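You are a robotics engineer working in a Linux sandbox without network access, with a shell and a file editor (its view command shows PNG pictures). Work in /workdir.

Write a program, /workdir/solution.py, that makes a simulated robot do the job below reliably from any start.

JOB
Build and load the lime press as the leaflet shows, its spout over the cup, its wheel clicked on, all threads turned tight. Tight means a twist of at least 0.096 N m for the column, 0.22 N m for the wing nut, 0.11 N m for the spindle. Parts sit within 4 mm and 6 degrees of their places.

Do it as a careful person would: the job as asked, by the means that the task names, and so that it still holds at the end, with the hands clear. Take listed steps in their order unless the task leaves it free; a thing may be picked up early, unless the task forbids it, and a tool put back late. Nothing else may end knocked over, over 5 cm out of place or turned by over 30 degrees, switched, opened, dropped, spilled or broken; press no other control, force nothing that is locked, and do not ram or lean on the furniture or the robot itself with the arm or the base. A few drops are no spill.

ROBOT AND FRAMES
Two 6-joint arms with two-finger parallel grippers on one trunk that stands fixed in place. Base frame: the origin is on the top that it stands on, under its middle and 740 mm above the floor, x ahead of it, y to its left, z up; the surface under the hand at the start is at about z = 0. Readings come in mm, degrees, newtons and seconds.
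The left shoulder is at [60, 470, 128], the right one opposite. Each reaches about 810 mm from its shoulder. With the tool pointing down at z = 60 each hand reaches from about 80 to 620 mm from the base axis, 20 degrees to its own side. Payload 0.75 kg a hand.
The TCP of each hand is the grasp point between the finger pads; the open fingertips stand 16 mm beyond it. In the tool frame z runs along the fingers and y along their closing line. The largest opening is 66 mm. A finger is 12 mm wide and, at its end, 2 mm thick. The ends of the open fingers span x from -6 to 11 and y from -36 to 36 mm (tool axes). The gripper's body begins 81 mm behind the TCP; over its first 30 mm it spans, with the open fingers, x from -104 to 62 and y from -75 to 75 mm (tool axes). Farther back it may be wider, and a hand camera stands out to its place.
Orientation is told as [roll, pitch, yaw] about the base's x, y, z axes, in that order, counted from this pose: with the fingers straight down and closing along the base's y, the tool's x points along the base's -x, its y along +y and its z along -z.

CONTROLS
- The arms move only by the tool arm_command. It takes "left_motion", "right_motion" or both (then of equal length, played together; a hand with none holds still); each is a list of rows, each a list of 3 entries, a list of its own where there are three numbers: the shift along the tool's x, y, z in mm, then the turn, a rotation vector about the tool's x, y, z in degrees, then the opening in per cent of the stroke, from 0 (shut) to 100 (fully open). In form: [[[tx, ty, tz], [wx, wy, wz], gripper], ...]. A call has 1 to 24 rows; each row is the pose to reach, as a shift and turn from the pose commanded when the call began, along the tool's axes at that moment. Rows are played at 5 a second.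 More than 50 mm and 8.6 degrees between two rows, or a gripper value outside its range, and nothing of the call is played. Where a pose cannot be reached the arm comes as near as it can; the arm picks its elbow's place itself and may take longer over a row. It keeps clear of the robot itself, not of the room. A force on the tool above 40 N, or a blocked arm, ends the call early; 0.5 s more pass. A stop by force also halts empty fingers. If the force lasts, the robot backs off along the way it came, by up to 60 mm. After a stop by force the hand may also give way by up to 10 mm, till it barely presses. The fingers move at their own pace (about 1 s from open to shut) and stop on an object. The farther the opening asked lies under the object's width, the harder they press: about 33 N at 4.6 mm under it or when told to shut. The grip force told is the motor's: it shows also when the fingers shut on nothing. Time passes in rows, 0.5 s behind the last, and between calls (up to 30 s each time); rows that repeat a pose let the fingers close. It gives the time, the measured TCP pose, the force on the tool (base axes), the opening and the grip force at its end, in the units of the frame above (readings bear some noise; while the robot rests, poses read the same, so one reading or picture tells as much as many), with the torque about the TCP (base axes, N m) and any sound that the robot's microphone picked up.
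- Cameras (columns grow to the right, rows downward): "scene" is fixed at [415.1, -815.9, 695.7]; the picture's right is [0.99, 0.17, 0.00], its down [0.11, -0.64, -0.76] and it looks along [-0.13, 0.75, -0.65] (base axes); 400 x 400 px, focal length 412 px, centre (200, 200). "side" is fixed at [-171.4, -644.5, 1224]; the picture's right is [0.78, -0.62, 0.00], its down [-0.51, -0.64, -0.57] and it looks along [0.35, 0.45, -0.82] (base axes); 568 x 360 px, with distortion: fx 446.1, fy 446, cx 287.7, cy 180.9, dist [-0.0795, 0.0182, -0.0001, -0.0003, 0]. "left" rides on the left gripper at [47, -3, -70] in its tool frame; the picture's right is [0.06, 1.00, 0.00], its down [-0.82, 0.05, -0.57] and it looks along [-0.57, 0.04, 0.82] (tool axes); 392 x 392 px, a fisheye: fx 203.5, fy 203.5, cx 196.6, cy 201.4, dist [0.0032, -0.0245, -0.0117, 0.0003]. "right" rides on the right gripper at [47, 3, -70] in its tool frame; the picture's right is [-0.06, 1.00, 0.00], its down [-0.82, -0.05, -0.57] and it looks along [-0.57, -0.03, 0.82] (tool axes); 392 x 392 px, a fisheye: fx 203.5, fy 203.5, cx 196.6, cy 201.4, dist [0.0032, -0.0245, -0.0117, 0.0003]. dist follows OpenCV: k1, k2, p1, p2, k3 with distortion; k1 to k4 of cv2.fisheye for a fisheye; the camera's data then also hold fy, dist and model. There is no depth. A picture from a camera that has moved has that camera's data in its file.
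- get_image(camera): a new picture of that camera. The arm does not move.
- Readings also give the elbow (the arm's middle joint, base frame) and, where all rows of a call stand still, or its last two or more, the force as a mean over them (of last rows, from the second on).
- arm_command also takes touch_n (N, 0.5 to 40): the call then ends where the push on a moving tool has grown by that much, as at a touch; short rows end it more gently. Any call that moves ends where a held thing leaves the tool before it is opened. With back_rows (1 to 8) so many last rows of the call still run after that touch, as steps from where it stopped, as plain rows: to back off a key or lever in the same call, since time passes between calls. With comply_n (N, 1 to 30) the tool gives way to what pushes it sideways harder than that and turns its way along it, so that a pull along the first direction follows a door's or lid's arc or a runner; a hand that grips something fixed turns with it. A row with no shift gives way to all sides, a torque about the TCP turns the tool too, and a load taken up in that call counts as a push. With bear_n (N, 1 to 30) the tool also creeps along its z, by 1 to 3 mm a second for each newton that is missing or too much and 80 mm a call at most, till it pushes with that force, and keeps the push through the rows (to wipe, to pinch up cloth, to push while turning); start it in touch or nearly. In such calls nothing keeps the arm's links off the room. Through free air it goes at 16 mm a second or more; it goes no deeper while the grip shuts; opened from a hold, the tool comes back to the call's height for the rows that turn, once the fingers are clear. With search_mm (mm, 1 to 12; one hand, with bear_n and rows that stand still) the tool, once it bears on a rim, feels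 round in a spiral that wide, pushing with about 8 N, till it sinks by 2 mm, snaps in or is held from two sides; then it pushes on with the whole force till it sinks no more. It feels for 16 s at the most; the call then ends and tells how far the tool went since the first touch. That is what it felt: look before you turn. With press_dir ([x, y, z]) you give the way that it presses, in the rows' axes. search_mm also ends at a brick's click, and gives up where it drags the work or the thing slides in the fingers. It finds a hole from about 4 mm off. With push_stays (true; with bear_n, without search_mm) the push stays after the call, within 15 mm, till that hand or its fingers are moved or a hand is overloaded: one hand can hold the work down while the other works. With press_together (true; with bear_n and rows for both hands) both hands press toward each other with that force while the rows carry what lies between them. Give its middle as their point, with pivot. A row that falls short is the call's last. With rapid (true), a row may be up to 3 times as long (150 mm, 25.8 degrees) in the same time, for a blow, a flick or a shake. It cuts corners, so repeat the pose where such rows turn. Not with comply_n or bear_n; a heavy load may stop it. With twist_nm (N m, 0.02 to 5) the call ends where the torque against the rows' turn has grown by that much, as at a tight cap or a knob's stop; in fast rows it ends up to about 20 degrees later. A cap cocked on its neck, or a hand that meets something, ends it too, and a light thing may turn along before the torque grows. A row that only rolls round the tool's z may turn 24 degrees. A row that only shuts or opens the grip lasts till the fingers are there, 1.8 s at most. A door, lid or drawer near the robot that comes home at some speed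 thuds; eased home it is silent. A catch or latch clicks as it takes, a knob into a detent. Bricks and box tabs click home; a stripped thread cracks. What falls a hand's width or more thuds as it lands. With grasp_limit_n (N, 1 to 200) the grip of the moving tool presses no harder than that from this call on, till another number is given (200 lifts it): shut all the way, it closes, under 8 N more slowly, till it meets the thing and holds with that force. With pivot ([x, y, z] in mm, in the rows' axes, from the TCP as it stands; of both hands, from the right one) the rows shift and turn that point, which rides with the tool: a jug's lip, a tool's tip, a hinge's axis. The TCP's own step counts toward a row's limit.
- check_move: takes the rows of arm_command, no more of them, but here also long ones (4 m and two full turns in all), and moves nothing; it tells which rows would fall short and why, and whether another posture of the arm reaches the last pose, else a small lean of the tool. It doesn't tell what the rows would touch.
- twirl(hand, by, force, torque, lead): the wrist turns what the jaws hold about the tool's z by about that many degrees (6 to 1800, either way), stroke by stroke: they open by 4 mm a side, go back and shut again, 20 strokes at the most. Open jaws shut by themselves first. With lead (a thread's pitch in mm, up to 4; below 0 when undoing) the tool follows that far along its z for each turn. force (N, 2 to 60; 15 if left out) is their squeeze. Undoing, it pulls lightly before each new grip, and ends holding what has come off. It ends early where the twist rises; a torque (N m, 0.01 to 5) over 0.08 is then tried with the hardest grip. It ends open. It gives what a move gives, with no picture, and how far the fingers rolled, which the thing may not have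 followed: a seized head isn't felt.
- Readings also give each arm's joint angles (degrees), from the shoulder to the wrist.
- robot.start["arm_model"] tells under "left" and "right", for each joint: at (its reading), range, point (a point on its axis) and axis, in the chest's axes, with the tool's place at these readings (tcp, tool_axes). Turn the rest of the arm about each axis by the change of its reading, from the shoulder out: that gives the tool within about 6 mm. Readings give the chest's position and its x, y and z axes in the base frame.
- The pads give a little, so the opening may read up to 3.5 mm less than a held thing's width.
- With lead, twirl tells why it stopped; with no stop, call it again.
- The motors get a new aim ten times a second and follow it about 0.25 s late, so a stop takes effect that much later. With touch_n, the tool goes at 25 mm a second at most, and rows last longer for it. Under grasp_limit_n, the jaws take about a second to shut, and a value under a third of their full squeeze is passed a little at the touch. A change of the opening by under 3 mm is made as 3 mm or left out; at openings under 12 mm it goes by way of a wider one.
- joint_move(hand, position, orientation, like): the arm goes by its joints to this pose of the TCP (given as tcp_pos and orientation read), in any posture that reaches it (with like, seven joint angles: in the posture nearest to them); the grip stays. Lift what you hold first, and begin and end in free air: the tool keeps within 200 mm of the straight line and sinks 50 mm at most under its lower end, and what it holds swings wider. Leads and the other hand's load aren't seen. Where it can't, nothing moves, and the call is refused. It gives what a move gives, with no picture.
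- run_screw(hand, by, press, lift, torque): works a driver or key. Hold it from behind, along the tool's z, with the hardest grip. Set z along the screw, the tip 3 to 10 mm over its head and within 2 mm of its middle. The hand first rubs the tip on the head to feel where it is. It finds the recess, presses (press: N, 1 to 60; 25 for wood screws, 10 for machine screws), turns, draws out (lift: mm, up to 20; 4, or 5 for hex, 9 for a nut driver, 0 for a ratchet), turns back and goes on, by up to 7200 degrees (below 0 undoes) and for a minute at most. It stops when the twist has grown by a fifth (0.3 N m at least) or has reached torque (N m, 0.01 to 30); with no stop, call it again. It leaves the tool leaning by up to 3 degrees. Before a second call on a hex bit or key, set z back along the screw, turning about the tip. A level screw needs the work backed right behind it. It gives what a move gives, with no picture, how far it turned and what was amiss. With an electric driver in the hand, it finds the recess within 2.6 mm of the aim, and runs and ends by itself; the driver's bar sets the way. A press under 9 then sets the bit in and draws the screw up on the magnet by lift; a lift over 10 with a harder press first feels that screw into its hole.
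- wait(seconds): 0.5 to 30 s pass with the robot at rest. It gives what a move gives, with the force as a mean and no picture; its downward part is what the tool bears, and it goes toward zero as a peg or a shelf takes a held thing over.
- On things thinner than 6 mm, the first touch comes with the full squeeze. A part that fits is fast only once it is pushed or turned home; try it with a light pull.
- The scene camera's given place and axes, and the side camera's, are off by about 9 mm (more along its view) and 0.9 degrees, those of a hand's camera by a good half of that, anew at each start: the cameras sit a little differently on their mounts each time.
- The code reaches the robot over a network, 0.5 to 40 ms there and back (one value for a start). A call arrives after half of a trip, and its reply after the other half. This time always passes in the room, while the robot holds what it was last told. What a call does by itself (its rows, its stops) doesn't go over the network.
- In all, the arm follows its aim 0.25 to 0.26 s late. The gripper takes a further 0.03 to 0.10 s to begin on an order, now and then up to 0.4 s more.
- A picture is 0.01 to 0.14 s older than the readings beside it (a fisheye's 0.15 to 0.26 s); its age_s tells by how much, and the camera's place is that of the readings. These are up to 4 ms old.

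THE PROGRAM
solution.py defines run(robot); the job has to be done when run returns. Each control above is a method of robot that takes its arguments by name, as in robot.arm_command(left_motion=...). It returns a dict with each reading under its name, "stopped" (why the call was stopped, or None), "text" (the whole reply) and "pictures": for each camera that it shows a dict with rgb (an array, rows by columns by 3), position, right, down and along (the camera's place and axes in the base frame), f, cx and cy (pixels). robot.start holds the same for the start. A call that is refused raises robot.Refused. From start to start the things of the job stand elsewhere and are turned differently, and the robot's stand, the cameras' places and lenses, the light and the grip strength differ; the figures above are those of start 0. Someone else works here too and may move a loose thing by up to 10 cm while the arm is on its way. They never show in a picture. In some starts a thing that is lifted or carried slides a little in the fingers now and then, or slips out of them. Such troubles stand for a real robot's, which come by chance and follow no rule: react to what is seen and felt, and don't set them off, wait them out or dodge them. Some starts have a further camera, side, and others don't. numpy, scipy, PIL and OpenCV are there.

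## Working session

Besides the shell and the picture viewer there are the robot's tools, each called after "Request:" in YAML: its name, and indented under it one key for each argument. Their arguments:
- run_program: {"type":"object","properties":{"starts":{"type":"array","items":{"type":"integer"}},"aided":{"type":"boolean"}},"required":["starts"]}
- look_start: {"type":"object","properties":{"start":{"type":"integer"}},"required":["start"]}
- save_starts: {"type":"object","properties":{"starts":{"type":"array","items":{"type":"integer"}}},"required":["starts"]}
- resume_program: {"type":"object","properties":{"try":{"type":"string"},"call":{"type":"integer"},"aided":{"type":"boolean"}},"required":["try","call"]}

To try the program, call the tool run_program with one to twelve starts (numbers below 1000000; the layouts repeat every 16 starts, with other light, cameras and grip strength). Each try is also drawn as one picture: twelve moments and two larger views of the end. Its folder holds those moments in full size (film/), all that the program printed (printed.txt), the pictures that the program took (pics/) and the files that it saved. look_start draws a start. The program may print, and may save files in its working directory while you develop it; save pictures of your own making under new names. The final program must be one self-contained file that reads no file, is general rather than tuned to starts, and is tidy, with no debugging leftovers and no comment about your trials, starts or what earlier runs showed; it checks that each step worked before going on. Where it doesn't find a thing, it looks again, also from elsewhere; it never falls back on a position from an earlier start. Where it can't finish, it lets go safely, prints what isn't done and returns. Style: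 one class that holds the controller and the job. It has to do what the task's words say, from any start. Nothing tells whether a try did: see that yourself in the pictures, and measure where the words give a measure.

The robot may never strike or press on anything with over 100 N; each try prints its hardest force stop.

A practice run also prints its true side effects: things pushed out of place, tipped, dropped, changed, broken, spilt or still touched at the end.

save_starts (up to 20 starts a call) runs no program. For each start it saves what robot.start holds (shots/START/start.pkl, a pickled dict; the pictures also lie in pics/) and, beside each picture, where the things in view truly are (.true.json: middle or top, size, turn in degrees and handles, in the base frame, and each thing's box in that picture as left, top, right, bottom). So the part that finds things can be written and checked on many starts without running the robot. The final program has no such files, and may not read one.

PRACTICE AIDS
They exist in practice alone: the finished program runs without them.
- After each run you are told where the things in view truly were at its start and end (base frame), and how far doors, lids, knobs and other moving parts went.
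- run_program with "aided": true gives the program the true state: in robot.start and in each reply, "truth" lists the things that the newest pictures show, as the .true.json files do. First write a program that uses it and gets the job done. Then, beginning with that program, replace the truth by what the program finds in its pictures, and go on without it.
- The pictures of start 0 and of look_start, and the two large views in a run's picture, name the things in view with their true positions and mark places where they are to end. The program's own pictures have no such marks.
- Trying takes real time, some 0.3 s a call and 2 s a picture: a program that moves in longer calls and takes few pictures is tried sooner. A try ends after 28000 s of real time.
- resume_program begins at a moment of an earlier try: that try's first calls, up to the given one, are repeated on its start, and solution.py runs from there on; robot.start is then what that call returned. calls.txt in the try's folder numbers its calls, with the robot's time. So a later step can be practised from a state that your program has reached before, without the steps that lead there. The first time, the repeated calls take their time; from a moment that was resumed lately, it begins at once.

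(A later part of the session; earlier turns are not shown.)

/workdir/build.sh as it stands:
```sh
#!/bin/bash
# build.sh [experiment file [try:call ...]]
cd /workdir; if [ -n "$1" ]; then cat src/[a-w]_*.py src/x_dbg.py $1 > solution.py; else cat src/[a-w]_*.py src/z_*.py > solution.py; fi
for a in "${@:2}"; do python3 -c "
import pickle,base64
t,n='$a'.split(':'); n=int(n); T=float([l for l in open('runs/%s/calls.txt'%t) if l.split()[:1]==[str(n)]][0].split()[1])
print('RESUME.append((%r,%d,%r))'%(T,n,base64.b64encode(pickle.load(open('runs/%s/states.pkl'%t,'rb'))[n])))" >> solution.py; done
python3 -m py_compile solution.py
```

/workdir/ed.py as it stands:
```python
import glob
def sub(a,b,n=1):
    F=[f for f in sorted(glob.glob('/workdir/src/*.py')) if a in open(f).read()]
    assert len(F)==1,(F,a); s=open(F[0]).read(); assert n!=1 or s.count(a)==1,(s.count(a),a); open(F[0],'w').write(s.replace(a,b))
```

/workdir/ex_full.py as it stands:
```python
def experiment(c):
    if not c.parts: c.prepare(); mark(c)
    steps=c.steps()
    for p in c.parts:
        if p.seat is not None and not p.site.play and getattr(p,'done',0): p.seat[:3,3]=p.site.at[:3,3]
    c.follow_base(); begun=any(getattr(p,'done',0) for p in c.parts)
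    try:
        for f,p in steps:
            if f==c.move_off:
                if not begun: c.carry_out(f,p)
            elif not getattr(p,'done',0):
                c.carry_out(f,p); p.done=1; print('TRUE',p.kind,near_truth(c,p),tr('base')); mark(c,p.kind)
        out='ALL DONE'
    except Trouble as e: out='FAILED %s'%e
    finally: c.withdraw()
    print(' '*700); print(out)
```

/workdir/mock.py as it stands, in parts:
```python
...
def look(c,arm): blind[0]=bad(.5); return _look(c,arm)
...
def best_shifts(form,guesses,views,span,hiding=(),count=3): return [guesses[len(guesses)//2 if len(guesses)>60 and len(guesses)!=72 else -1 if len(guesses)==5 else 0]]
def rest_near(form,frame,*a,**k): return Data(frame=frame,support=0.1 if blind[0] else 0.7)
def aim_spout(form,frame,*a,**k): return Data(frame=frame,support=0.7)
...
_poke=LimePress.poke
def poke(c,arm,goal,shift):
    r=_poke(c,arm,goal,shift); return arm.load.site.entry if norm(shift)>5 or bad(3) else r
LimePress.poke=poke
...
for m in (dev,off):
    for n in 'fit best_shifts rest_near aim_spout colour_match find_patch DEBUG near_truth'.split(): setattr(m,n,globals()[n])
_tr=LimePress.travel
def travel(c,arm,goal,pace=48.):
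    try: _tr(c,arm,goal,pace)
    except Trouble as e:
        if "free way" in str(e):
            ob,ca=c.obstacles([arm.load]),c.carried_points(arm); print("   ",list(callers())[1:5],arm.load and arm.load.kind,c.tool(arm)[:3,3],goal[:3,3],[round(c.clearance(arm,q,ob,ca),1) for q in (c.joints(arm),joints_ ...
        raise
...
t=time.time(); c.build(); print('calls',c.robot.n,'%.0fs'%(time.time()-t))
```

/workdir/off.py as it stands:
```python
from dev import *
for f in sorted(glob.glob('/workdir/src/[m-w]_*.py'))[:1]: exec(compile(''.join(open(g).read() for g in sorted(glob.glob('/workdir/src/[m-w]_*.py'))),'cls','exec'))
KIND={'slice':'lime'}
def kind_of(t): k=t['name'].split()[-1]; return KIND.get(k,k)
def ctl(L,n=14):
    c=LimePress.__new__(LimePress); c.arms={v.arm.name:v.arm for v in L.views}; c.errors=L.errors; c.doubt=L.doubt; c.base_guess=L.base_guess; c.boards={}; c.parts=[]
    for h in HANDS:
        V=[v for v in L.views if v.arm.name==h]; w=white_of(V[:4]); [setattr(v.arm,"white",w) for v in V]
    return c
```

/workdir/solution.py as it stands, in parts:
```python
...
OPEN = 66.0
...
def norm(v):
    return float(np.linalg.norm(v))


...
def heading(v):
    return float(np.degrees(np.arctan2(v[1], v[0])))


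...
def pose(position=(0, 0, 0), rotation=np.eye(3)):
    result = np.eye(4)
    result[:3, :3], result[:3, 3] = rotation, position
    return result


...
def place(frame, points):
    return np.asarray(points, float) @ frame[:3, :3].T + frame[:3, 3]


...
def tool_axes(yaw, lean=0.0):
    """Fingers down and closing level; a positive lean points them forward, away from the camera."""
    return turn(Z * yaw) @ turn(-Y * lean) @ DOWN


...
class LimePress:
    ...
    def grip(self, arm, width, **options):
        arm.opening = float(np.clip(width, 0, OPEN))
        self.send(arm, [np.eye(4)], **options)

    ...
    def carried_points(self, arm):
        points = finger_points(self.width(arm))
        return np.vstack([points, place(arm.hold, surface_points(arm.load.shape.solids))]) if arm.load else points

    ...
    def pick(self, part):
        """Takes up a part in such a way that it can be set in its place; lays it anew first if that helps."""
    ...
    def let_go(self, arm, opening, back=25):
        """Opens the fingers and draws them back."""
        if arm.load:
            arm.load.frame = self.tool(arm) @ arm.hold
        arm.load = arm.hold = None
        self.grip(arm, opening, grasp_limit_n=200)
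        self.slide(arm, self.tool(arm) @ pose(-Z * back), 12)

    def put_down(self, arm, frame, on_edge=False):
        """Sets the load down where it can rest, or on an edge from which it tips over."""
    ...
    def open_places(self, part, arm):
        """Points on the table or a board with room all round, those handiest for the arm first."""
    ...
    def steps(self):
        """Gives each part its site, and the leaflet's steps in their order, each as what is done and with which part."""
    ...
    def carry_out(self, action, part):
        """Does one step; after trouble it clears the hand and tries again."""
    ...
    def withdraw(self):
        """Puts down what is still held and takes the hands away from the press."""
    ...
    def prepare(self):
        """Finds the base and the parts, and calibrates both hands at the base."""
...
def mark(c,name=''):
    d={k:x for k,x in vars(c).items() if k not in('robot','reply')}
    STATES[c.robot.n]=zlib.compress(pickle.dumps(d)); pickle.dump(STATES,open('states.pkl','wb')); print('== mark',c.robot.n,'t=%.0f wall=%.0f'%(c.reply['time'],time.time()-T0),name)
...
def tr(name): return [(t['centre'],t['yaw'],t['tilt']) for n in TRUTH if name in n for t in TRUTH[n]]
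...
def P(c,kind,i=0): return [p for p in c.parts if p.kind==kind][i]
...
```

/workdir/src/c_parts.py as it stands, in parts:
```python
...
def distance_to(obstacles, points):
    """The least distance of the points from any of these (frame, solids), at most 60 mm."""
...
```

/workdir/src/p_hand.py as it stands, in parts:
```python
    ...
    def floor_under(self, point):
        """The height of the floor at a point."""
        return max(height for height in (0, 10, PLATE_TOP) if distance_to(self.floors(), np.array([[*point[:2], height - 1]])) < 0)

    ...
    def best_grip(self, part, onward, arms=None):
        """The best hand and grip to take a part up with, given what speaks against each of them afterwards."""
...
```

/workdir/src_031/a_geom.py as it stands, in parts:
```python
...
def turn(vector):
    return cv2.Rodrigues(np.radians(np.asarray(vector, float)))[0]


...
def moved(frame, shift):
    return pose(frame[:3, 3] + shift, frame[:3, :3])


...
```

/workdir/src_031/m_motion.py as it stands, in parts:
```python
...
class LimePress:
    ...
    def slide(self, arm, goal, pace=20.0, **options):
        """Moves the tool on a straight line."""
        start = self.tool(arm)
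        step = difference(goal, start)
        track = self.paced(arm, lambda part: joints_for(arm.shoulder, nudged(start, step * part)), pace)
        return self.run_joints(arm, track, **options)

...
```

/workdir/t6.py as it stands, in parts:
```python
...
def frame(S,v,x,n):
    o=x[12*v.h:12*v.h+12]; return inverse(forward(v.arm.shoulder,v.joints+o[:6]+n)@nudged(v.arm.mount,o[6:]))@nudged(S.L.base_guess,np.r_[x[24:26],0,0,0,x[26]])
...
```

```bash
cd /workdir; python3 - <<'E'
from ed import sub
sub('''        now, options = distance_to(obstacles, points), []
        for yaw in range(0, 360, 15):
            way = turn(Z * yaw) @ X
            rooms = [distance_to(obstacles, points + way * gone) for gone in (6, 14, 24)]
            if min(rooms) < min(now - 1, 1.0):
                continue
''','''        now, options = distance_to(obstacles, points), []
        for yaw in range(0, 360, 15):
            way = turn(Z * yaw) @ X
            rooms = [distance_to(obstacles, points + way * gone) for gone in (6, 16, 30)]
            if min(rooms) < min(now - 2.5, 1.0):
                continue
            source, part.frame = part.frame, moved(part.frame, way * 30)
            then, part.frame = self.best_grip(part, lambda *_: 0), source
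''')
sub('''for shift in (Z * 35, 0, way * 15, way * 30))
                cost += 40 * (self.floor_under(middle + way * 35) != floor) - 4 * min(rooms[-1], 20)
''','''for shift in (Z * 35, 0, way * 18, way * 36))
                cost += 40 * (self.floor_under(middle + way * 40) != floor) - 3 * min(rooms[-1], 20) + (then.cost if then else 150)
''')
sub("self.slide(arm, moved(start, way * 30), 4, touch_n=14)","self.slide(arm, moved(start, way * 36), 4, touch_n=14)")
sub("part.frame, part.fallen = moved(part.frame, way * 22), True","part.frame, part.fallen = moved(part.frame, way * 27), True")
E
./build.sh ex_full.py; (python3 t34.py 1 5 0 > /tmp/a.txt &  python3 t34.py -1 5 0 > /tmp/b.txt; wait); cat /tmp/a.txt /tmp/b.txt
```

```text
  nudge [-0. -1.  0.] [ 437.18 -282.     30.53] cost 3
  stand up at [ 345.79 -305.     14.34] tilt 34 tool [ 0.    8.33 -5.53]
5 stock 19s missing [] d4 d6 [nut r l15 w9 c48] ->[ 346. -305.   14.] [nut r l38 w39 c17] (5s) [nut r l10 w39 c6] [spindle r l46 w28 c22]
  stand up at [ 293.35 -236.65   14.34] tilt 34 tool [ 0.   -8.33 -5.53]
  nudge [0.26 0.97 0.  ] [ 380.53 -351.15   30.5 ] cost -8
  stand up at [ 293.35 -236.65   14.34] tilt 34 tool [ 0.   -8.33 -5.53]
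0 stock 18s missing [] d12 d10 [nut r l-15 w9 c50] ->[ 293. -237.   14.] [nut r l20 w39 c13] [nut r l-15 w9 c46] ->[ 293. -237.   14.] [nut r l0 w39 c1] (6s) [spindle r l-64 w28 c34]
  nudge [-0. -1.  0.] [ 437.18 -280.     30.53] cost 1
  stand up at [ 330.32 -280.72   14.34] tilt 34 tool [-0.   -8.33 -5.53]
5 stock 19s missing [] d4 d6 [nut r l0 w9 c46] ->[ 330. -281.   14.] [nut r l46 w39 c22] (6s) [nut r l10 w39 c6] [spindle r l46 w28 c22]
  stand up at [ 293.35 -236.65   14.34] tilt 34 tool [-0.   -8.33 -5.53]
  stand up at [ 351.3  -363.97   14.34] tilt 34 tool [ 0.    8.33 -5.53]
0 stock 18s missing [] d12 d10 [nut r l0 w9 c48] ->[ 293. -237.   14.] [nut r l20 w39 c11] [nut r l30 w9 c78] ->[ 351. -364.   14.] [nut r l0 w15 c1] [spindle r l-64 w28 c34]
```

```bash
cd /workdir; cat > ex_up.py <<'E'
def experiment(c):
    if not c.parts: c.prepare(); mark(c)
    c.steps()
    def test(part):
        arm=c.pick(part); c.look(arm); print('PICKED',part.kind,'t=%.0f'%c.reply['time'],tr(part.kind)); c.put_down(arm,part.source)
    try:
        for p in c.parts:
            if p.kind=='nut' and (p.frame is None or p.frame[2,2]<0.8 or min(tr('nut'),key=lambda t:norm(np.array(t[0])-p.frame[:3,3]))[2]>30):
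                print('NUT',None if p.frame is None else p.frame[:3,3],tr('nut'))
                try: c.carry_out(test,p)
                except Trouble as e: print('FAILED',e)
                mark(c)
        k=int(abs(c.robot.start['left_tcp_pos'][0])*10)%4
        for kind in (('cup','plunger'),('basket','cup'),('plunger','basket'),('cup','basket'))[k]:
            p=P(c,kind); arm=c.pick(p); pt=c.open_places(p,arm)[0]; az=heading(pt-arm.shoulder)
            tool=pose(pt+Z*100,tool_axes(az+(k-1.5)*25,c.arms and arm.grip.lean+(62 if arm.grip.lean<15 else -62)))
            low=place(tool,c.carried_points(arm))[:,2].min(); tool=moved(tool,Z*(pt[2]+4-low))
            c.travel(arm,moved(tool,Z*25)); c.slide(arm,tool,8); c.let_go(arm,OPEN); c.slide(arm,moved(c.tool(arm),Z*50))
            p.frame,p.fallen,p.hints=pose([*p.frame[:2,3],5]),True,[]
            c.look(arm); print('TOPPLED',kind,tr(kind)); mark(c)
            try: c.carry_out(test,p)
            except Trouble as e: print('FAILED',e)
            mark(c)
    except Trouble as e: print('STOP',e)
    finally: c.withdraw()
    print(' '*2200); print('end')
E
./build.sh ex_up.py; python3 lint.py solution.py | grep -v "unused local\|bad call shape"; sed -i 's/^def poke(c,arm,goal,shift):/def poke(c,arm,goal):/; s/r=_poke(c,arm,goal,shift); return arm.load.site.entry if norm(shift)>5 or bad(3) else r/r=_poke(c,arm,goal); return arm.load.site.entry if norm((goal-c.goal(arm.load))[:2,3])>4 or bad(3) else r/' mock.py; (python3 mock.py 5 0.05 1 > /tmp/a.txt 2>&1 &  python3 mock.py 0 0.05 2 > /tmp/b.txt 2>&1; wait); tail -20 /tmp/a.txt /tmp/b.txt
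```

```text
unused globals ['STUD_TOP', 'say', 'run']
dup []
no attr was 1806
no attr was 1806
unused methods ['__init__', 'build']
clash set()tail: option used in invalid context -- 2
```

```bash
cd /workdir; cat /tmp/a.txt; echo; cat /tmp/b.txt
```

```text
the cup has slipped out of the fingers.
Traceback (most recent call last):
  File "/workdir/mock.py", line 83, in <module>
    t=time.time(); c.build(); print('calls',c.robot.n,'%.0fs'%(time.time()-t))
                   ~~~~~~~^^
  File "cls", line 1364, in build
  File "cls", line 1308, in carry_out
  File "cls", line 1044, in stack
  File "cls", line 1039, in turns_up
  File "cls", line 489, in locate
  File "cls", line 514, in measure
  File "/workdir/src/d_search.py", line 239, in rest_anyhow
    return max(fits, key=evidence)
  File "/workdir/src/d_search.py", line 229, in evidence
    return (result.support - 0.3) * result.count
                                    ^^^^^^^^^^^^
AttributeError: 'types.SimpleNamespace' object has no attribute 'count'

the lime is not where it was seen.
the lime is not in the fingers.
the column is not in the fingers.
the washer is not where it was seen.
Traceback (most recent call last):
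  File "/workdir/mock.py", line 83, in <module>
    t=time.time(); c.build(); print('calls',c.robot.n,'%.0fs'%(time.time()-t))
                   ~~~~~~~^^
  File "cls", line 1364, in build
  File "cls", line 1308, in carry_out
  File "cls", line 1137, in fasten
  File "cls", line 993, in set_in
  File "cls", line 636, in pick
  File "cls", line 489, in locate
  File "cls", line 514, in measure
  File "/workdir/src/d_search.py", line 239, in rest_anyhow
    return max(fits, key=evidence)
  File "/workdir/src/d_search.py", line 229, in evidence
    return (result.support - 0.3) * result.count
                                    ^^^^^^^^^^^^
AttributeError: 'types.SimpleNamespace' object has no attribute 'count'
```

```bash
cd /workdir; sed -i 's/^def rest_near(form,frame,\*a,\*\*k): return Data(frame=frame,support=0.1 if blind\[0\] else 0.7)/def rest_near(form,frame,*a,**k): return Data(frame=frame,support=0.1 if blind[0] else 0.7,count=100)\ndef rest_anyhow(*a): return Data(frame=np.eye(4),support=0.0,count=100)/; s/rest_near aim_spout/rest_near rest_anyhow aim_spout/' mock.py; (python3 mock.py 5 0.05 1 > /tmp/a.txt 2>&1 &  python3 mock.py 0 0.05 2 > /tmp/b.txt 2>&1; wait); cat /tmp/a.txt; echo; cat /tmp/b.txt
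```

```text
the cup has slipped out of the fingers.
the press has been moved.
The press is built and loaded.
calls 868 37s

the lime is not where it was seen.
the lime is not in the fingers.
the column is not in the fingers.
the washer is not where it was seen.
the nut is not where it was seen.
the wheel is not in the fingers.
The press is built and loaded.
calls 881 52s
```

Request:
run_program:
  starts: [0,1,2,4,5,6,7,10,11,12,13,15]
  aided: true

```text
start 0: the program ran to its end; ended at 491 s after 339 calls; force stops 0; side effects: none; picture: runs/032_start0/film.png
truly, at the start (base frame, mm): red press base middle [306.0, -30.0, 30.0], turned -90.0 degrees; blue juice cup middle [201.0, 385.0, 18.0], turned -132.0 degrees; juice pan middle [424.0, 347.0, 21.0], turned -123.0 degrees; black drain disc middle [278.0, 328.0, 14.0], turned -166.0 degrees; steel basket middle [445.0, 132.0, 41.0], turned 180.0 degrees; lime slice middle [122.0, 271.0, 6.0], turned -13.0 degrees; lime slice middle [226.0, 148.0, 16.0], turned 130.0 degrees; wooden plunger middle [313.0, 165.0, 38.0], turned -90.0 degrees; red crossbar middle [349.0, -286.0, 31.0], turned -89.0 degrees; washer middle [282.0, -199.0, 22.0], turned -89.0 degrees; washer middle [222.0, -200.0, 22.0], turned -89.0 degrees; column middle [418.0, -201.0, 94.0], turned -89.0 degrees; wing nut middle [387.0, -327.0, 18.0], turned 55.0 degrees; column middle [418.0, -260.0, 94.0], turned -89.0 degrees; wing nut middle [192.0, -387.0, 18.0], turned -53.0 degrees; spindle middle [544.0, -387.0, 12.0], turned -58.0 degrees
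truly, at the end (base frame, mm): red press base middle [306.0, -30.0, 30.0], turned -90.0 degrees; blue juice cup middle [201.0, 385.0, 18.0], turned -132.0 degrees; juice pan middle [424.0, 347.0, 21.0], turned -123.0 degrees; black drain disc middle [278.0, 328.0, 14.0], turned -166.0 degrees; steel basket middle [362.0, 250.0, 41.0], turned -31.0 degrees; lime slice middle [122.0, 271.0, 6.0], turned -13.0 degrees; lime slice middle [226.0, 148.0, 16.0], turned 130.0 degrees; wooden plunger middle [275.0, 257.0, 38.0], turned -40.0 degrees; red crossbar middle [350.0, -282.0, 31.0], turned -89.0 degrees; washer middle [283.0, -197.0, 22.0], turned -88.0 degrees; washer middle [223.0, -198.0, 22.0], turned -88.0 degrees; column middle [418.0, -196.0, 94.0], turned -88.0 degrees; wing nut middle [401.0, -278.0, 18.0], turned -3.0 degrees; column middle [420.0, -255.0, 94.0], turned -88.0 degrees; wing nut middle [287.0, -239.0, 20.0], turned 120.0 degrees; spindle middle [544.0, -387.0, 12.0], turned -58.0 degrees
look 0.59 0.67 [-0.1 -0.3 -0.6  0.1  0.5 -0. ] [ 0.5 -0.6 -0.5  0.2 -0.2 -0. ]
  grasp [-0.1 -0.2 -0.3 -0.3 -0.1  0. ] w 58.3 f 19.2 [-0.7, -0.2, 3.5]
PICKED basket t=482 [([363.0, 250.0, 55.0], -31.0, 0)]
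  put [-0.8 -0.1  0.1  0.1  0.1 -0. ] [-0.5, -0.3, 3.6] 58.3
== mark 338 t=489 wall=633 
                                                                                                                                                                                                                                                                                                                                                                                                                                                                                                                                                                                                                                                                                                                                                                                                                                                                                                                                                                                                                                                                                                                                                                                                                                                                                                                                                                                                                                                                                                                                                                                                                                                                                                                                                                                                                                                                                                                                                                                                                                                                                                                                                                                                                                                                                        
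end

start 1: the program ran to its end; ended at 1091 s after 703 calls; force stops 0; side effects: none; picture: runs/032_start1/film.png
truly, at the start (base frame, mm): red press base middle [356.0, -30.0, 30.0], turned -90.0 degrees; blue juice cup middle [185.0, 343.0, 18.0], turned -59.0 degrees; juice pan middle [503.0, 354.0, 19.0], turned -152.0 degrees; black drain disc middle [394.0, 328.0, 14.0], turned -31.0 degrees; steel basket middle [493.0, 156.0, 41.0], turned -81.0 degrees; lime slice middle [254.0, 371.0, 6.0], turned -82.0 degrees; lime slice middle [276.0, 148.0, 16.0], turned 130.0 degrees; wooden plunger middle [363.0, 165.0, 38.0], turned -90.0 degrees; red crossbar middle [401.0, -285.0, 31.0], turned -90.0 degrees; washer middle [336.0, -197.0, 22.0], turned -90.0 degrees; washer middle [276.0, -197.0, 22.0], turned -90.0 degrees; column middle [471.0, -200.0, 94.0], turned -90.0 degrees; wing nut middle [515.0, -272.0, 9.0], turned 1.0 degrees; column middle [471.0, -260.0, 94.0], turned -90.0 degrees; wing nut middle [232.0, -394.0, 11.0], turned 102.0 degrees; spindle middle [457.0, -131.0, 12.0], turned 102.0 degrees
truly, at the end (base frame, mm): red press base middle [356.0, -30.0, 30.0], turned -90.0 degrees; blue juice cup middle [431.0, 480.0, 18.0], turned -35.0 degrees; juice pan middle [503.0, 354.0, 19.0], turned -152.0 degrees; black drain disc middle [394.0, 328.0, 14.0], turned -31.0 degrees; steel basket middle [493.0, 156.0, 41.0], turned -81.0 degrees; lime slice middle [254.0, 371.0, 6.0], turned -82.0 degrees; lime slice middle [276.0, 148.0, 16.0], turned 130.0 degrees; wooden plunger middle [198.0, 308.0, 28.0], turned 153.0 degrees; red crossbar middle [402.0, -285.0, 31.0], turned -90.0 degrees; washer middle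 [337.0, -197.0, 22.0], turned -90.0 degrees; washer middle [277.0, -198.0, 22.0], turned -90.0 degrees; column middle [472.0, -200.0, 94.0], turned -90.0 degrees; wing nut middle [516.0, -272.0, 9.0], turned 0.0 degrees; column middle [472.0, -260.0, 94.0], turned -90.0 degrees; wing nut middle [284.0, -283.0, 20.0], turned 167.0 degrees; spindle middle [457.0, -131.0, 12.0], turned 102.0 degrees
0.48] support 0.23 colour 0.44
  measure plunger [475.3 -44.   17.5] [0.9, 0.06, -0.42] support 0.31 colour 0.73
  measure plunger [507.3 228.7  21.5] [0.21, -0.91, -0.35] support 0.39 colour 0.66
the plunger is not to be found.
FAILED the plunger cannot be fitted
== mark 702 t=1088 wall=1484 
                                                                                                                                                                                                                                                                                                                                                                                                                                                                                                                                                                                                                                                                                                                                                                                                                                                                                                                                                                                                                                                                                                                                                                                                                                                                                                                                                                                                                                                                                                                                                                                                                                                                                                                                                                        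                                                                                                                                                                                                                                                                                                                                                                                                                                                                                                                
end

start 2: the program ran to its end; ended at 1743 s after 1070 calls; force stops 0; side effects: none; picture: runs/032_start2/film.png
truly, at the start (base frame, mm): red press base middle [306.0, -30.0, 30.0], turned -90.0 degrees; blue juice cup middle [221.0, 305.0, 28.0], turned -90.0 degrees; juice pan middle [436.0, 290.0, 24.0], turned 146.0 degrees; black drain disc middle [292.0, 307.0, 14.0], turned -100.0 degrees; steel basket middle [415.0, 165.0, 41.0], turned -63.0 degrees; lime slice middle [127.0, 263.0, 6.0], turned -168.0 degrees; lime slice middle [226.0, 148.0, 16.0], turned 130.0 degrees; wooden plunger middle [313.0, 165.0, 38.0], turned -90.0 degrees; red crossbar middle [346.0, -291.0, 31.0], turned -94.0 degrees; washer middle [287.0, -199.0, 22.0], turned -94.0 degrees; washer middle [227.0, -195.0, 22.0], turned -94.0 degrees; column middle [421.0, -211.0, 94.0], turned -94.0 degrees; wing nut middle [282.0, -267.0, 20.0], turned -94.0 degrees; column middle [417.0, -271.0, 94.0], turned -94.0 degrees; wing nut middle [203.0, -371.0, 18.0], turned -89.0 degrees; spindle middle [453.0, -307.0, 15.0], turned 51.0 degrees
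truly, at the end (base frame, mm): red press base middle [306.0, -30.0, 30.0], turned -90.0 degrees; blue juice cup middle [221.0, 305.0, 28.0], turned -90.0 degrees; juice pan middle [436.0, 290.0, 24.0], turned 146.0 degrees; black drain disc middle [292.0, 307.0, 14.0], turned -100.0 degrees; steel basket middle [413.0, 506.0, 42.0], turned -15.0 degrees; lime slice middle [127.0, 263.0, 6.0], turned -168.0 degrees; lime slice middle [226.0, 148.0, 16.0], turned 130.0 degrees; wooden plunger middle [371.0, 502.0, 18.0], turned -97.0 degrees; red crossbar middle [346.0, -291.0, 31.0], turned -94.0 degrees; washer middle [287.0, -199.0, 22.0], turned -94.0 degrees; washer middle [227.0, -195.0, 22.0], turned -94.0 degrees; column middle [421.0, -211.0, 94.0], turned -94.0 degrees; wing nut middle [282.0, -267.0, 20.0], turned -94.0 degrees; column middle [417.0, -271.0, 94.0], turned -94.0 degrees; wing nut middle [289.0, -309.0, 20.0], turned 172.0 degrees; spindle middle [453.0, -307.0, 15.0], turned 51.0 degrees
01, -0.06, 1.0] support 0.21 colour 0.36
  measure basket [58.9 38.2 51.9] [0.03, 0.03, 1.0] support 0.32 colour 0.36
  measure basket [31.  80.9 26.4] [-0.07, -0.21, 0.97] support 0.17 colour 0.39
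the basket is not to be found.
FAILED the basket cannot be fitted
== mark 1069 t=1740 wall=2079 
                                                                                                                                                                                                                                                                                                                                                                                                                                                                                                                                                                                                                                                                                                                                                                                                                                                                                                                                                                                                                                                                                                                                                                                                                                                                                                                                                                                                                                                                                                                                                                                                                                                                                                                                                                                                                                                                                                                                                                                                                                                                                                                                                                                                                                                                                        
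end

start 4: the program ran to its end; ended at 1130 s after 706 calls; force stops 0; side effects: none; picture: runs/032_start4/film.png
truly, at the start (base frame, mm): red press base middle [355.0, 70.0, 30.0], turned -90.0 degrees; blue juice cup middle [193.0, 352.0, 18.0], turned -63.0 degrees; juice pan middle [499.0, 379.0, 24.0], turned -110.0 degrees; black drain disc middle [346.0, 397.0, 14.0], turned -90.0 degrees; steel basket middle [487.0, 239.0, 41.0], turned -10.0 degrees; lime slice middle [276.0, 323.0, 16.0], turned 90.0 degrees; lime slice middle [276.0, 248.0, 16.0], turned 130.0 degrees; wooden plunger middle [363.0, 265.0, 38.0], turned -90.0 degrees; red crossbar middle [394.0, -181.0, 31.0], turned -93.0 degrees; washer middle [333.0, -90.0, 22.0], turned -93.0 degrees; washer middle [273.0, -87.0, 22.0], turned -93.0 degrees; column middle [468.0, -99.0, 94.0], turned -93.0 degrees; wing nut middle [424.0, -58.0, 9.0], turned 23.0 degrees; column middle [465.0, -159.0, 94.0], turned -93.0 degrees; wing nut middle [200.0, -265.0, 8.0], turned -157.0 degrees; spindle middle [543.0, -168.0, 12.0], turned 80.0 degrees
truly, at the end (base frame, mm): red press base middle [355.0, 70.0, 30.0], turned -90.0 degrees; blue juice cup middle [193.0, 352.0, 18.0], turned -63.0 degrees; juice pan middle [498.0, 379.0, 24.0], turned -110.0 degrees; black drain disc middle [346.0, 397.0, 14.0], turned -90.0 degrees; steel basket middle [430.0, 259.0, 41.0], turned 127.0 degrees; lime slice middle [276.0, 323.0, 16.0], turned 90.0 degrees; lime slice middle [276.0, 248.0, 16.0], turned 130.0 degrees; wooden plunger middle [236.0, 127.0, 28.0], turned -41.0 degrees; red crossbar middle [394.0, -182.0, 31.0], turned -93.0 degrees; washer middle [333.0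, -91.0, 22.0], turned -93.0 degrees; washer middle [273.0, -88.0, 22.0], turned -93.0 degrees; column middle [468.0, -101.0, 94.0], turned -93.0 degrees; wing nut middle [257.0, -180.0, 20.0], turned 81.0 degrees; column middle [465.0, -161.0, 94.0], turned -93.0 degrees; wing nut middle [487.0, -389.0, 10.0], turned 137.0 degrees; spindle middle [543.0, -168.0, 12.0], turned 80.0 degrees
ook 0.50 0.72 [ 0.5  1.  -1.8 -0.1  0.9  0.3] [ 0.3  0.  -0.5 -0.3 -0.1 -0. ]
  grasp [ 0.   0.5 -1.1  0.1  0.1  0.1] w 58.1 f 19.2 [1.1, 1.2, 4.3]
PICKED basket t=1119 [([429.0, 258.0, 54.0], 128.0, 0)]
  put [-0.   0.1  0.9 -0.1 -0.  -0.3] [-3.4, 1.0, -1.3] 58.1
== mark 705 t=1128 wall=1577 
                                                                                                                                                                                                                                                                                                                                                                                                                                                                                                                                                                                                                                                                                                                                                                                                                                                                                                                                                                                                                                                                                                                                                                                                                                                                                                                                                                                                                                                                                                                                                                                                                                                                                                                                                                                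                                                                                                                                                                                                                                                                                                                                                                                                                                                                                                        
end

start 5: the program ran to its end; ended at 638 s after 407 calls; force stops 0; side effects: none; picture: runs/032_start5/film.png
truly, at the start (base frame, mm): red press base middle [355.0, 20.0, 30.0], turned -90.0 degrees; blue juice cup middle [219.0, 339.0, 18.0], turned 103.0 degrees; juice pan middle [483.0, 345.0, 24.0], turned 178.0 degrees; black drain disc middle [357.0, 340.0, 14.0], turned -94.0 degrees; steel basket middle [481.0, 173.0, 41.0], turned 82.0 degrees; lime slice middle [270.0, 463.0, 6.0], turned 81.0 degrees; lime slice middle [277.0, 195.0, 16.0], turned 126.0 degrees; wooden plunger middle [365.0, 207.0, 38.0], turned -94.0 degrees; red crossbar middle [401.0, -235.0, 31.0], turned -90.0 degrees; washer middle [336.0, -147.0, 22.0], turned -90.0 degrees; washer middle [276.0, -147.0, 22.0], turned -90.0 degrees; column middle [471.0, -150.0, 94.0], turned -90.0 degrees; wing nut middle [440.0, -308.0, 18.0], turned -87.0 degrees; column middle [471.0, -210.0, 94.0], turned -90.0 degrees; wing nut middle [276.0, -215.0, 20.0], turned -90.0 degrees; spindle middle [402.0, -416.0, 12.0], turned 124.0 degrees
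truly, at the end (base frame, mm): red press base middle [355.0, 20.0, 30.0], turned -90.0 degrees; blue juice cup middle [428.0, 477.0, 18.0], turned 124.0 degrees; juice pan middle [483.0, 345.0, 24.0], turned 178.0 degrees; black drain disc middle [357.0, 340.0, 14.0], turned -94.0 degrees; steel basket middle [481.0, 173.0, 41.0], turned 82.0 degrees; lime slice middle [270.0, 463.0, 6.0], turned 81.0 degrees; lime slice middle [277.0, 195.0, 16.0], turned 126.0 degrees; wooden plunger middle [146.0, 161.0, 28.0], turned 136.0 degrees; red crossbar middle [401.0, -235.0, 31.0], turned -90.0 degrees; washer middle [336.0, -147.0, 22.0], turned -90.0 degrees; washer middle [276.0, -147.0, 22.0], turned -90.0 degrees; column middle [471.0, -150.0, 94.0], turned -90.0 degrees; wing nut middle [329.0, -317.0, 20.0], turned 76.0 degrees; column middle [471.0, -210.0, 94.0], turned -90.0 degrees; wing nut middle [276.0, -215.0, 20.0], turned -90.0 degrees; spindle middle [402.0, -416.0, 12.0], turned 124.0 degrees
 look 0.49 0.55 [ 0.4 -1.4  0.4 -1.9 -0.2 -0.4] [ 0.5 -0.5  0.  -0.4 -0.3  0. ]
  grasp [ 0.3  0.5 -0.1  0.  -0.1  0.3] w 16.4 f 32.5 [0.5, -1.9, 0.0]
PICKED plunger t=628 [([146.0, 162.0, 42.0], 136.0, 1)]
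  put [-0.2  0.4 -0.   0.1  0.1  0.3] [-0.8, 1.3, 9.3] 16.4
== mark 406 t=635 wall=957 
                                                                                                                                                                                                                                                                                                                                                                                                                                                                                                                                                                                                                                                                                                                                                                                                                                                                                                                                                                                                                                                                                                                                                                                                                                                                                                                                                                                                                                                                                                                                                                                                                                                                                                                                                                                                                                                                                                                                                                                                                                                                                                                                                                                                                                                                                        
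end

start 6: the program ran to its end; ended at 1013 s after 639 calls; force stops 0; side effects: none; picture: runs/032_start6/film.png
truly, at the start (base frame, mm): red press base middle [356.0, 20.0, 30.0], turned -90.0 degrees; blue juice cup middle [212.0, 359.0, 18.0], turned 158.0 degrees; juice pan middle [502.0, 357.0, 23.0], turned -25.0 degrees; black drain disc middle [346.0, 380.0, 14.0], turned -75.0 degrees; steel basket middle [482.0, 196.0, 41.0], turned 30.0 degrees; lime slice middle [235.0, 466.0, 6.0], turned -43.0 degrees; lime slice middle [281.0, 188.0, 16.0], turned 131.0 degrees; wooden plunger middle [367.0, 207.0, 38.0], turned -89.0 degrees; red crossbar middle [401.0, -235.0, 31.0], turned -90.0 degrees; washer middle [336.0, -147.0, 22.0], turned -90.0 degrees; washer middle [276.0, -147.0, 22.0], turned -90.0 degrees; column middle [471.0, -150.0, 94.0], turned -90.0 degrees; wing nut middle [448.0, -353.0, 18.0], turned 77.0 degrees; column middle [471.0, -210.0, 94.0], turned -90.0 degrees; wing nut middle [276.0, -215.0, 20.0], turned -90.0 degrees; spindle middle [484.0, -98.0, 12.0], turned 56.0 degrees
truly, at the end (base frame, mm): red press base middle [356.0, 20.0, 30.0], turned -90.0 degrees; blue juice cup middle [427.0, 467.0, 18.0], turned 152.0 degrees; juice pan middle [502.0, 357.0, 23.0], turned -25.0 degrees; black drain disc middle [346.0, 380.0, 14.0], turned -75.0 degrees; steel basket middle [482.0, 196.0, 41.0], turned 30.0 degrees; lime slice middle [235.0, 466.0, 6.0], turned -43.0 degrees; lime slice middle [281.0, 188.0, 16.0], turned 131.0 degrees; wooden plunger middle [153.0, 160.0, 28.0], turned -71.0 degrees; red crossbar middle [401.0, -235.0, 31.0], turned -90.0 degrees; washer middle [336.0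, -147.0, 22.0], turned -90.0 degrees; washer middle [276.0, -147.0, 22.0], turned -90.0 degrees; column middle [471.0, -150.0, 94.0], turned -90.0 degrees; wing nut middle [287.0, -285.0, 20.0], turned 165.0 degrees; column middle [471.0, -210.0, 94.0], turned -90.0 degrees; wing nut middle [276.0, -215.0, 20.0], turned -90.0 degrees; spindle middle [484.0, -98.0, 12.0], turned 56.0 degrees
8] support 0.18 colour 0.41
  measure plunger [432.7 102.3  20.5] [0.63, -0.65, -0.42] support 0.32 colour 0.14
  measure plunger [423.8 158.   30.4] [-0.96, -0.03, -0.28] support 0.28 colour 0.28
the plunger is not to be found.
FAILED the plunger cannot be fitted
== mark 638 t=1011 wall=1396 
                                                                                                                                                                                                                                                                                                                                                                                                                                                                                                                                                                                                                                                                                                                                                                                                                                                                                                                                                                                                                                                                                                                                                                                                                                                                                                                                                                                                                                                                                                                                                                                                                                                                                                                                                                              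                                                                                                                                                                                                                                                                                                                                                                                                                                                                                                          
end

start 7: the program ran to its end; ended at 1680 s after 1049 calls; force stops 0; side effects: none; picture: runs/032_start7/film.png
truly, at the start (base frame, mm): red press base middle [356.0, -80.0, 30.0], turned -90.0 degrees; blue juice cup middle [233.0, 335.0, 18.0], turned -98.0 degrees; juice pan middle [512.0, 223.0, 22.0], turned -135.0 degrees; black drain disc middle [346.0, 247.0, 14.0], turned -90.0 degrees; steel basket middle [477.0, 98.0, 41.0], turned 134.0 degrees; lime slice middle [193.0, 197.0, 6.0], turned 86.0 degrees; lime slice middle [276.0, 98.0, 16.0], turned 130.0 degrees; wooden plunger middle [363.0, 115.0, 38.0], turned -90.0 degrees; red crossbar middle [400.0, -361.0, 31.0], turned -86.0 degrees; washer middle [328.0, -278.0, 22.0], turned -86.0 degrees; washer middle [269.0, -282.0, 22.0], turned -86.0 degrees; column middle [463.0, -271.0, 94.0], turned -86.0 degrees; wing nut middle [333.0, -345.0, 20.0], turned -86.0 degrees; column middle [468.0, -331.0, 94.0], turned -86.0 degrees; wing nut middle [272.0, -453.0, 18.0], turned 3.0 degrees; spindle middle [519.0, -378.0, 19.0], turned -21.0 degrees
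truly, at the end (base frame, mm): red press base middle [356.0, -80.0, 30.0], turned -90.0 degrees; blue juice cup middle [233.0, 335.0, 18.0], turned -98.0 degrees; juice pan middle [512.0, 223.0, 22.0], turned -135.0 degrees; black drain disc middle [346.0, 247.0, 14.0], turned -90.0 degrees; steel basket middle [309.0, 482.0, 31.0], turned 172.0 degrees; lime slice middle [193.0, 197.0, 6.0], turned 86.0 degrees; lime slice middle [276.0, 98.0, 16.0], turned 130.0 degrees; wooden plunger middle [427.0, 501.0, 18.0], turned -74.0 degrees; red crossbar middle [400.0, -361.0, 31.0], turned -86.0 degrees; washer middle [328.0, -278.0, 22.0], turned -86.0 degrees; washer middle [269.0, -282.0, 22.0], turned -86.0 degrees; column middle [463.0, -271.0, 94.0], turned -86.0 degrees; wing nut middle [333.0, -345.0, 20.0], turned -86.0 degrees; column middle [468.0, -331.0, 94.0], turned -86.0 degrees; wing nut middle [184.0, -205.0, 10.0], turned 120.0 degrees; spindle middle [519.0, -378.0, 19.0], turned -20.0 degrees
1, 1.0, 0.01] support 0.17 colour 0.01
  measure basket [72.9 16.  40.8] [-0.22, 0.16, 0.96] support 0.21 colour 0.18
  measure basket [394.  568.   15.4] [1.0, 0.01, 0.01] support 0.23 colour 0.03
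the basket is not to be found.
FAILED the basket cannot be fitted
== mark 1048 t=1677 wall=1957 
                                                                                                                                                                                                                                                                                                                                                                                                                                                                                                                                                                                                                                                                                                                                                                                                                                                                                                                                                                                                                                                                                                                                                                                                                                                                                                                                                                                                                                                                                                                                                                                                                                                                                                                                                                                                                                                                                                                                                                                                                                                                                                                                                                                                                                                                                        
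end

start 10: the program ran to its end; ended at 639 s after 421 calls; force stops 0; side effects: none; picture: runs/032_start10/film.png
truly, at the start (base frame, mm): red press base middle [356.0, -80.0, 30.0], turned -90.0 degrees; blue juice cup middle [195.0, 195.0, 18.0], turned 23.0 degrees; juice pan middle [506.0, 227.0, 24.0], turned -72.0 degrees; black drain disc middle [319.0, 298.0, 13.0], turned -1.0 degrees; steel basket middle [474.0, 89.0, 41.0], turned 2.0 degrees; lime slice middle [164.0, 314.0, 6.0], turned -27.0 degrees; lime slice middle [276.0, 98.0, 16.0], turned 130.0 degrees; wooden plunger middle [363.0, 115.0, 38.0], turned -90.0 degrees; red crossbar middle [401.0, -335.0, 31.0], turned -90.0 degrees; washer middle [336.0, -247.0, 22.0], turned -90.0 degrees; washer middle [276.0, -247.0, 22.0], turned -90.0 degrees; column middle [471.0, -250.0, 94.0], turned -90.0 degrees; wing nut middle [336.0, -315.0, 20.0], turned -90.0 degrees; column middle [471.0, -310.0, 94.0], turned -90.0 degrees; wing nut middle [214.0, -450.0, 8.0], turned 88.0 degrees; spindle middle [420.0, -462.0, 19.0], turned -31.0 degrees
truly, at the end (base frame, mm): red press base middle [356.0, -80.0, 30.0], turned -90.0 degrees; blue juice cup middle [195.0, 195.0, 18.0], turned 23.0 degrees; juice pan middle [506.0, 227.0, 24.0], turned -72.0 degrees; black drain disc middle [319.0, 298.0, 13.0], turned -1.0 degrees; steel basket middle [366.0, 166.0, 41.0], turned -67.0 degrees; lime slice middle [164.0, 314.0, 6.0], turned -27.0 degrees; lime slice middle [276.0, 98.0, 16.0], turned 130.0 degrees; wooden plunger middle [149.0, -311.0, 28.0], turned -84.0 degrees; red crossbar middle [401.0, -335.0, 31.0], turned -90.0 degrees; washer middle [336.0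, -247.0, 22.0], turned -90.0 degrees; washer middle [276.0, -247.0, 22.0], turned -90.0 degrees; column middle [471.0, -250.0, 94.0], turned -90.0 degrees; wing nut middle [336.0, -315.0, 20.0], turned -90.0 degrees; column middle [471.0, -310.0, 94.0], turned -90.0 degrees; wing nut middle [335.0, -367.0, 20.0], turned 145.0 degrees; spindle middle [420.0, -462.0, 19.0], turned -31.0 degrees
 last look 0.55 0.54 [0.2 0.1 0.2 0.2 0.  0.1] [ 0.1  0.1  0.2  0.1 -0.1  0. ]
  grasp [ 0.2 -0.1  0.6  0.   0.1 -0.1] w 57.6 f 19.2 [-0.9, 1.0, 1.3]
PICKED basket t=628 [([366.0, 168.0, 55.0], -67.0, 180)]
  put [ 0.7 -1.   1.8 -0.2 -0.4 -0.2] [0.5, -0.1, 1.1] 57.6
== mark 420 t=636 wall=926 
                                                                                                                                                                                                                                                                                                                                                                                                                                                                                                                                                                                                                                                                                                                                                                                                                                                                                                                                                                                                                                                                                                                                                                                                                                                                                                                                                                                                                                                                                                                                                                                                                                                                                                                                                                            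                                                                                                                                                                                                                                                                                                                                                                                                                                                                                                            
end

start 11: the program ran to its end; ended at 1132 s after 729 calls; force stops 0; side effects: none; picture: runs/032_start11/film.png
truly, at the start (base frame, mm): red press base middle [356.0, 20.0, 30.0], turned -90.0 degrees; blue juice cup middle [262.0, 419.0, 18.0], turned 0.0 degrees; juice pan middle [496.0, 355.0, 24.0], turned -46.0 degrees; black drain disc middle [354.0, 370.0, 14.0], turned 5.0 degrees; steel basket middle [470.0, 215.0, 41.0], turned -98.0 degrees; lime slice middle [193.0, 381.0, 6.0], turned -63.0 degrees; lime slice middle [276.0, 198.0, 16.0], turned 130.0 degrees; wooden plunger middle [363.0, 215.0, 38.0], turned -90.0 degrees; red crossbar middle [406.0, -253.0, 31.0], turned -89.0 degrees; washer middle [339.0, -166.0, 22.0], turned -89.0 degrees; washer middle [279.0, -167.0, 22.0], turned -89.0 degrees; column middle [474.0, -166.0, 94.0], turned -89.0 degrees; wing nut middle [393.0, -368.0, 18.0], turned -5.0 degrees; column middle [475.0, -226.0, 94.0], turned -89.0 degrees; wing nut middle [230.0, -301.0, 8.0], turned -20.0 degrees; spindle middle [517.0, -293.0, 15.0], turned -104.0 degrees
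truly, at the end (base frame, mm): red press base middle [356.0, 20.0, 30.0], turned -90.0 degrees; blue juice cup middle [262.0, 419.0, 18.0], turned 0.0 degrees; juice pan middle [496.0, 355.0, 24.0], turned -46.0 degrees; black drain disc middle [354.0, 370.0, 14.0], turned 5.0 degrees; steel basket middle [321.0, 298.0, 41.0], turned 126.0 degrees; lime slice middle [193.0, 381.0, 6.0], turned -63.0 degrees; lime slice middle [276.0, 198.0, 16.0], turned 130.0 degrees; wooden plunger middle [456.0, 532.0, 28.0], turned -13.0 degrees; red crossbar middle [406.0, -253.0, 31.0], turned -89.0 degrees; washer middle [339.0, -166.0, 22.0], turned -89.0 degrees; washer middle [279.0, -167.0, 22.0], turned -89.0 degrees; column middle [475.0, -166.0, 94.0], turned -89.0 degrees; wing nut middle [302.0, -302.0, 20.0], turned 90.0 degrees; column middle [476.0, -226.0, 94.0], turned -89.0 degrees; wing nut middle [297.0, -237.0, 20.0], turned 101.0 degrees; spindle middle [517.0, -294.0, 15.0], turned -123.0 degrees
ok 0.58 0.59 [-0.3  0.4  0.6  0.1  0.1 -0.1] [-0.2  0.3  0.8 -0.4 -0.9 -0.1]
  grasp [ 0.1 -0.6  1.3 -0.4 -0.2 -0. ] w 58.5 f 18.1 [0.8, -0.9, 0.0]
PICKED basket t=1119 [([321.0, 298.0, 55.0], 126.0, 0)]
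  put [-0.1  0.4  0.4 -0.1 -0.2 -0. ] [1.4, -2.1, -0.6] 58.5
== mark 728 t=1130 wall=1528 
                                                                                                                                                                                                                                                                                                                                                                                                                                                                                                                                                                                                                                                                                                                                                                                                                                                                                                                                                                                                                                                                                                                                                                                                                                                                                                                                                                                                                                                                                                                                                                                                                                                                                                                                                                                                                                                                                                                                                                                                                                                                                                                                                                                                                                                                                        
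end

start 12: the program ran to its end; ended at 1774 s after 1132 calls; force stops 0; side effects: none; picture: runs/032_start12/film.png
truly, at the start (base frame, mm): red press base middle [306.0, -30.0, 30.0], turned -90.0 degrees; blue juice cup middle [178.0, 389.0, 18.0], turned 44.0 degrees; juice pan middle [436.0, 301.0, 24.0], turned 24.0 degrees; black drain disc middle [292.0, 334.0, 14.0], turned -4.0 degrees; steel basket middle [428.0, 186.0, 41.0], turned 17.0 degrees; lime slice middle [115.0, 243.0, 6.0], turned -149.0 degrees; lime slice middle [226.0, 148.0, 16.0], turned 130.0 degrees; wooden plunger middle [313.0, 165.0, 38.0], turned -90.0 degrees; red crossbar middle [351.0, -285.0, 31.0], turned -90.0 degrees; washer middle [286.0, -197.0, 22.0], turned -90.0 degrees; washer middle [226.0, -197.0, 22.0], turned -90.0 degrees; column middle [421.0, -200.0, 94.0], turned -90.0 degrees; wing nut middle [325.0, -418.0, 8.0], turned -62.0 degrees; column middle [421.0, -260.0, 94.0], turned -90.0 degrees; wing nut middle [173.0, -399.0, 8.0], turned -157.0 degrees; spindle middle [460.0, -383.0, 16.0], turned 72.0 degrees
truly, at the end (base frame, mm): red press base middle [306.0, -30.0, 30.0], turned -90.0 degrees; blue juice cup middle [274.0, 416.0, 18.0], turned 43.0 degrees; juice pan middle [436.0, 301.0, 24.0], turned 24.0 degrees; black drain disc middle [292.0, 334.0, 14.0], turned -4.0 degrees; steel basket middle [407.0, 507.0, 42.0], turned 85.0 degrees; lime slice middle [115.0, 243.0, 6.0], turned -149.0 degrees; lime slice middle [226.0, 148.0, 16.0], turned 130.0 degrees; wooden plunger middle [365.0, 496.0, 18.0], turned -85.0 degrees; red crossbar middle [351.0, -285.0, 31.0], turned -90.0 degrees; washer middle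 [286.0, -197.0, 22.0], turned -90.0 degrees; washer middle [226.0, -197.0, 22.0], turned -90.0 degrees; column middle [421.0, -200.0, 94.0], turned -90.0 degrees; wing nut middle [285.0, -283.0, 20.0], turned 108.0 degrees; column middle [421.0, -260.0, 94.0], turned -90.0 degrees; wing nut middle [263.0, -231.0, 20.0], turned 70.0 degrees; spindle middle [460.0, -382.0, 15.0], turned 112.0 degrees
, -0.0] support 0.30 colour 0.02
  measure basket [412.9 489.8  31. ] [-0.55, -0.84, 0.02] support 0.37 colour 0.56
  measure basket [399.1 496.   36.5] [-0.22, 0.23, 0.95] support 0.33 colour 0.42
the basket is not to be found.
FAILED the basket cannot be fitted
== mark 1131 t=1772 wall=2132 
                                                                                                                                                                                                                                                                                                                                                                                                                                                                                                                                                                                                                                                                                                                                                                                                                                                                                                                                                                                                                                                                                                                                                                                                                                                                                                                                                                                                                                                                                                                                                                                                                                                                                                                                                                      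                                                                                                                                                                                                                                                                                                                                                                                                                                                                                                                  
end

start 13: the program ran to its end; ended at 371 s after 265 calls; force stops 0; side effects: none; picture: runs/032_start13/film.png
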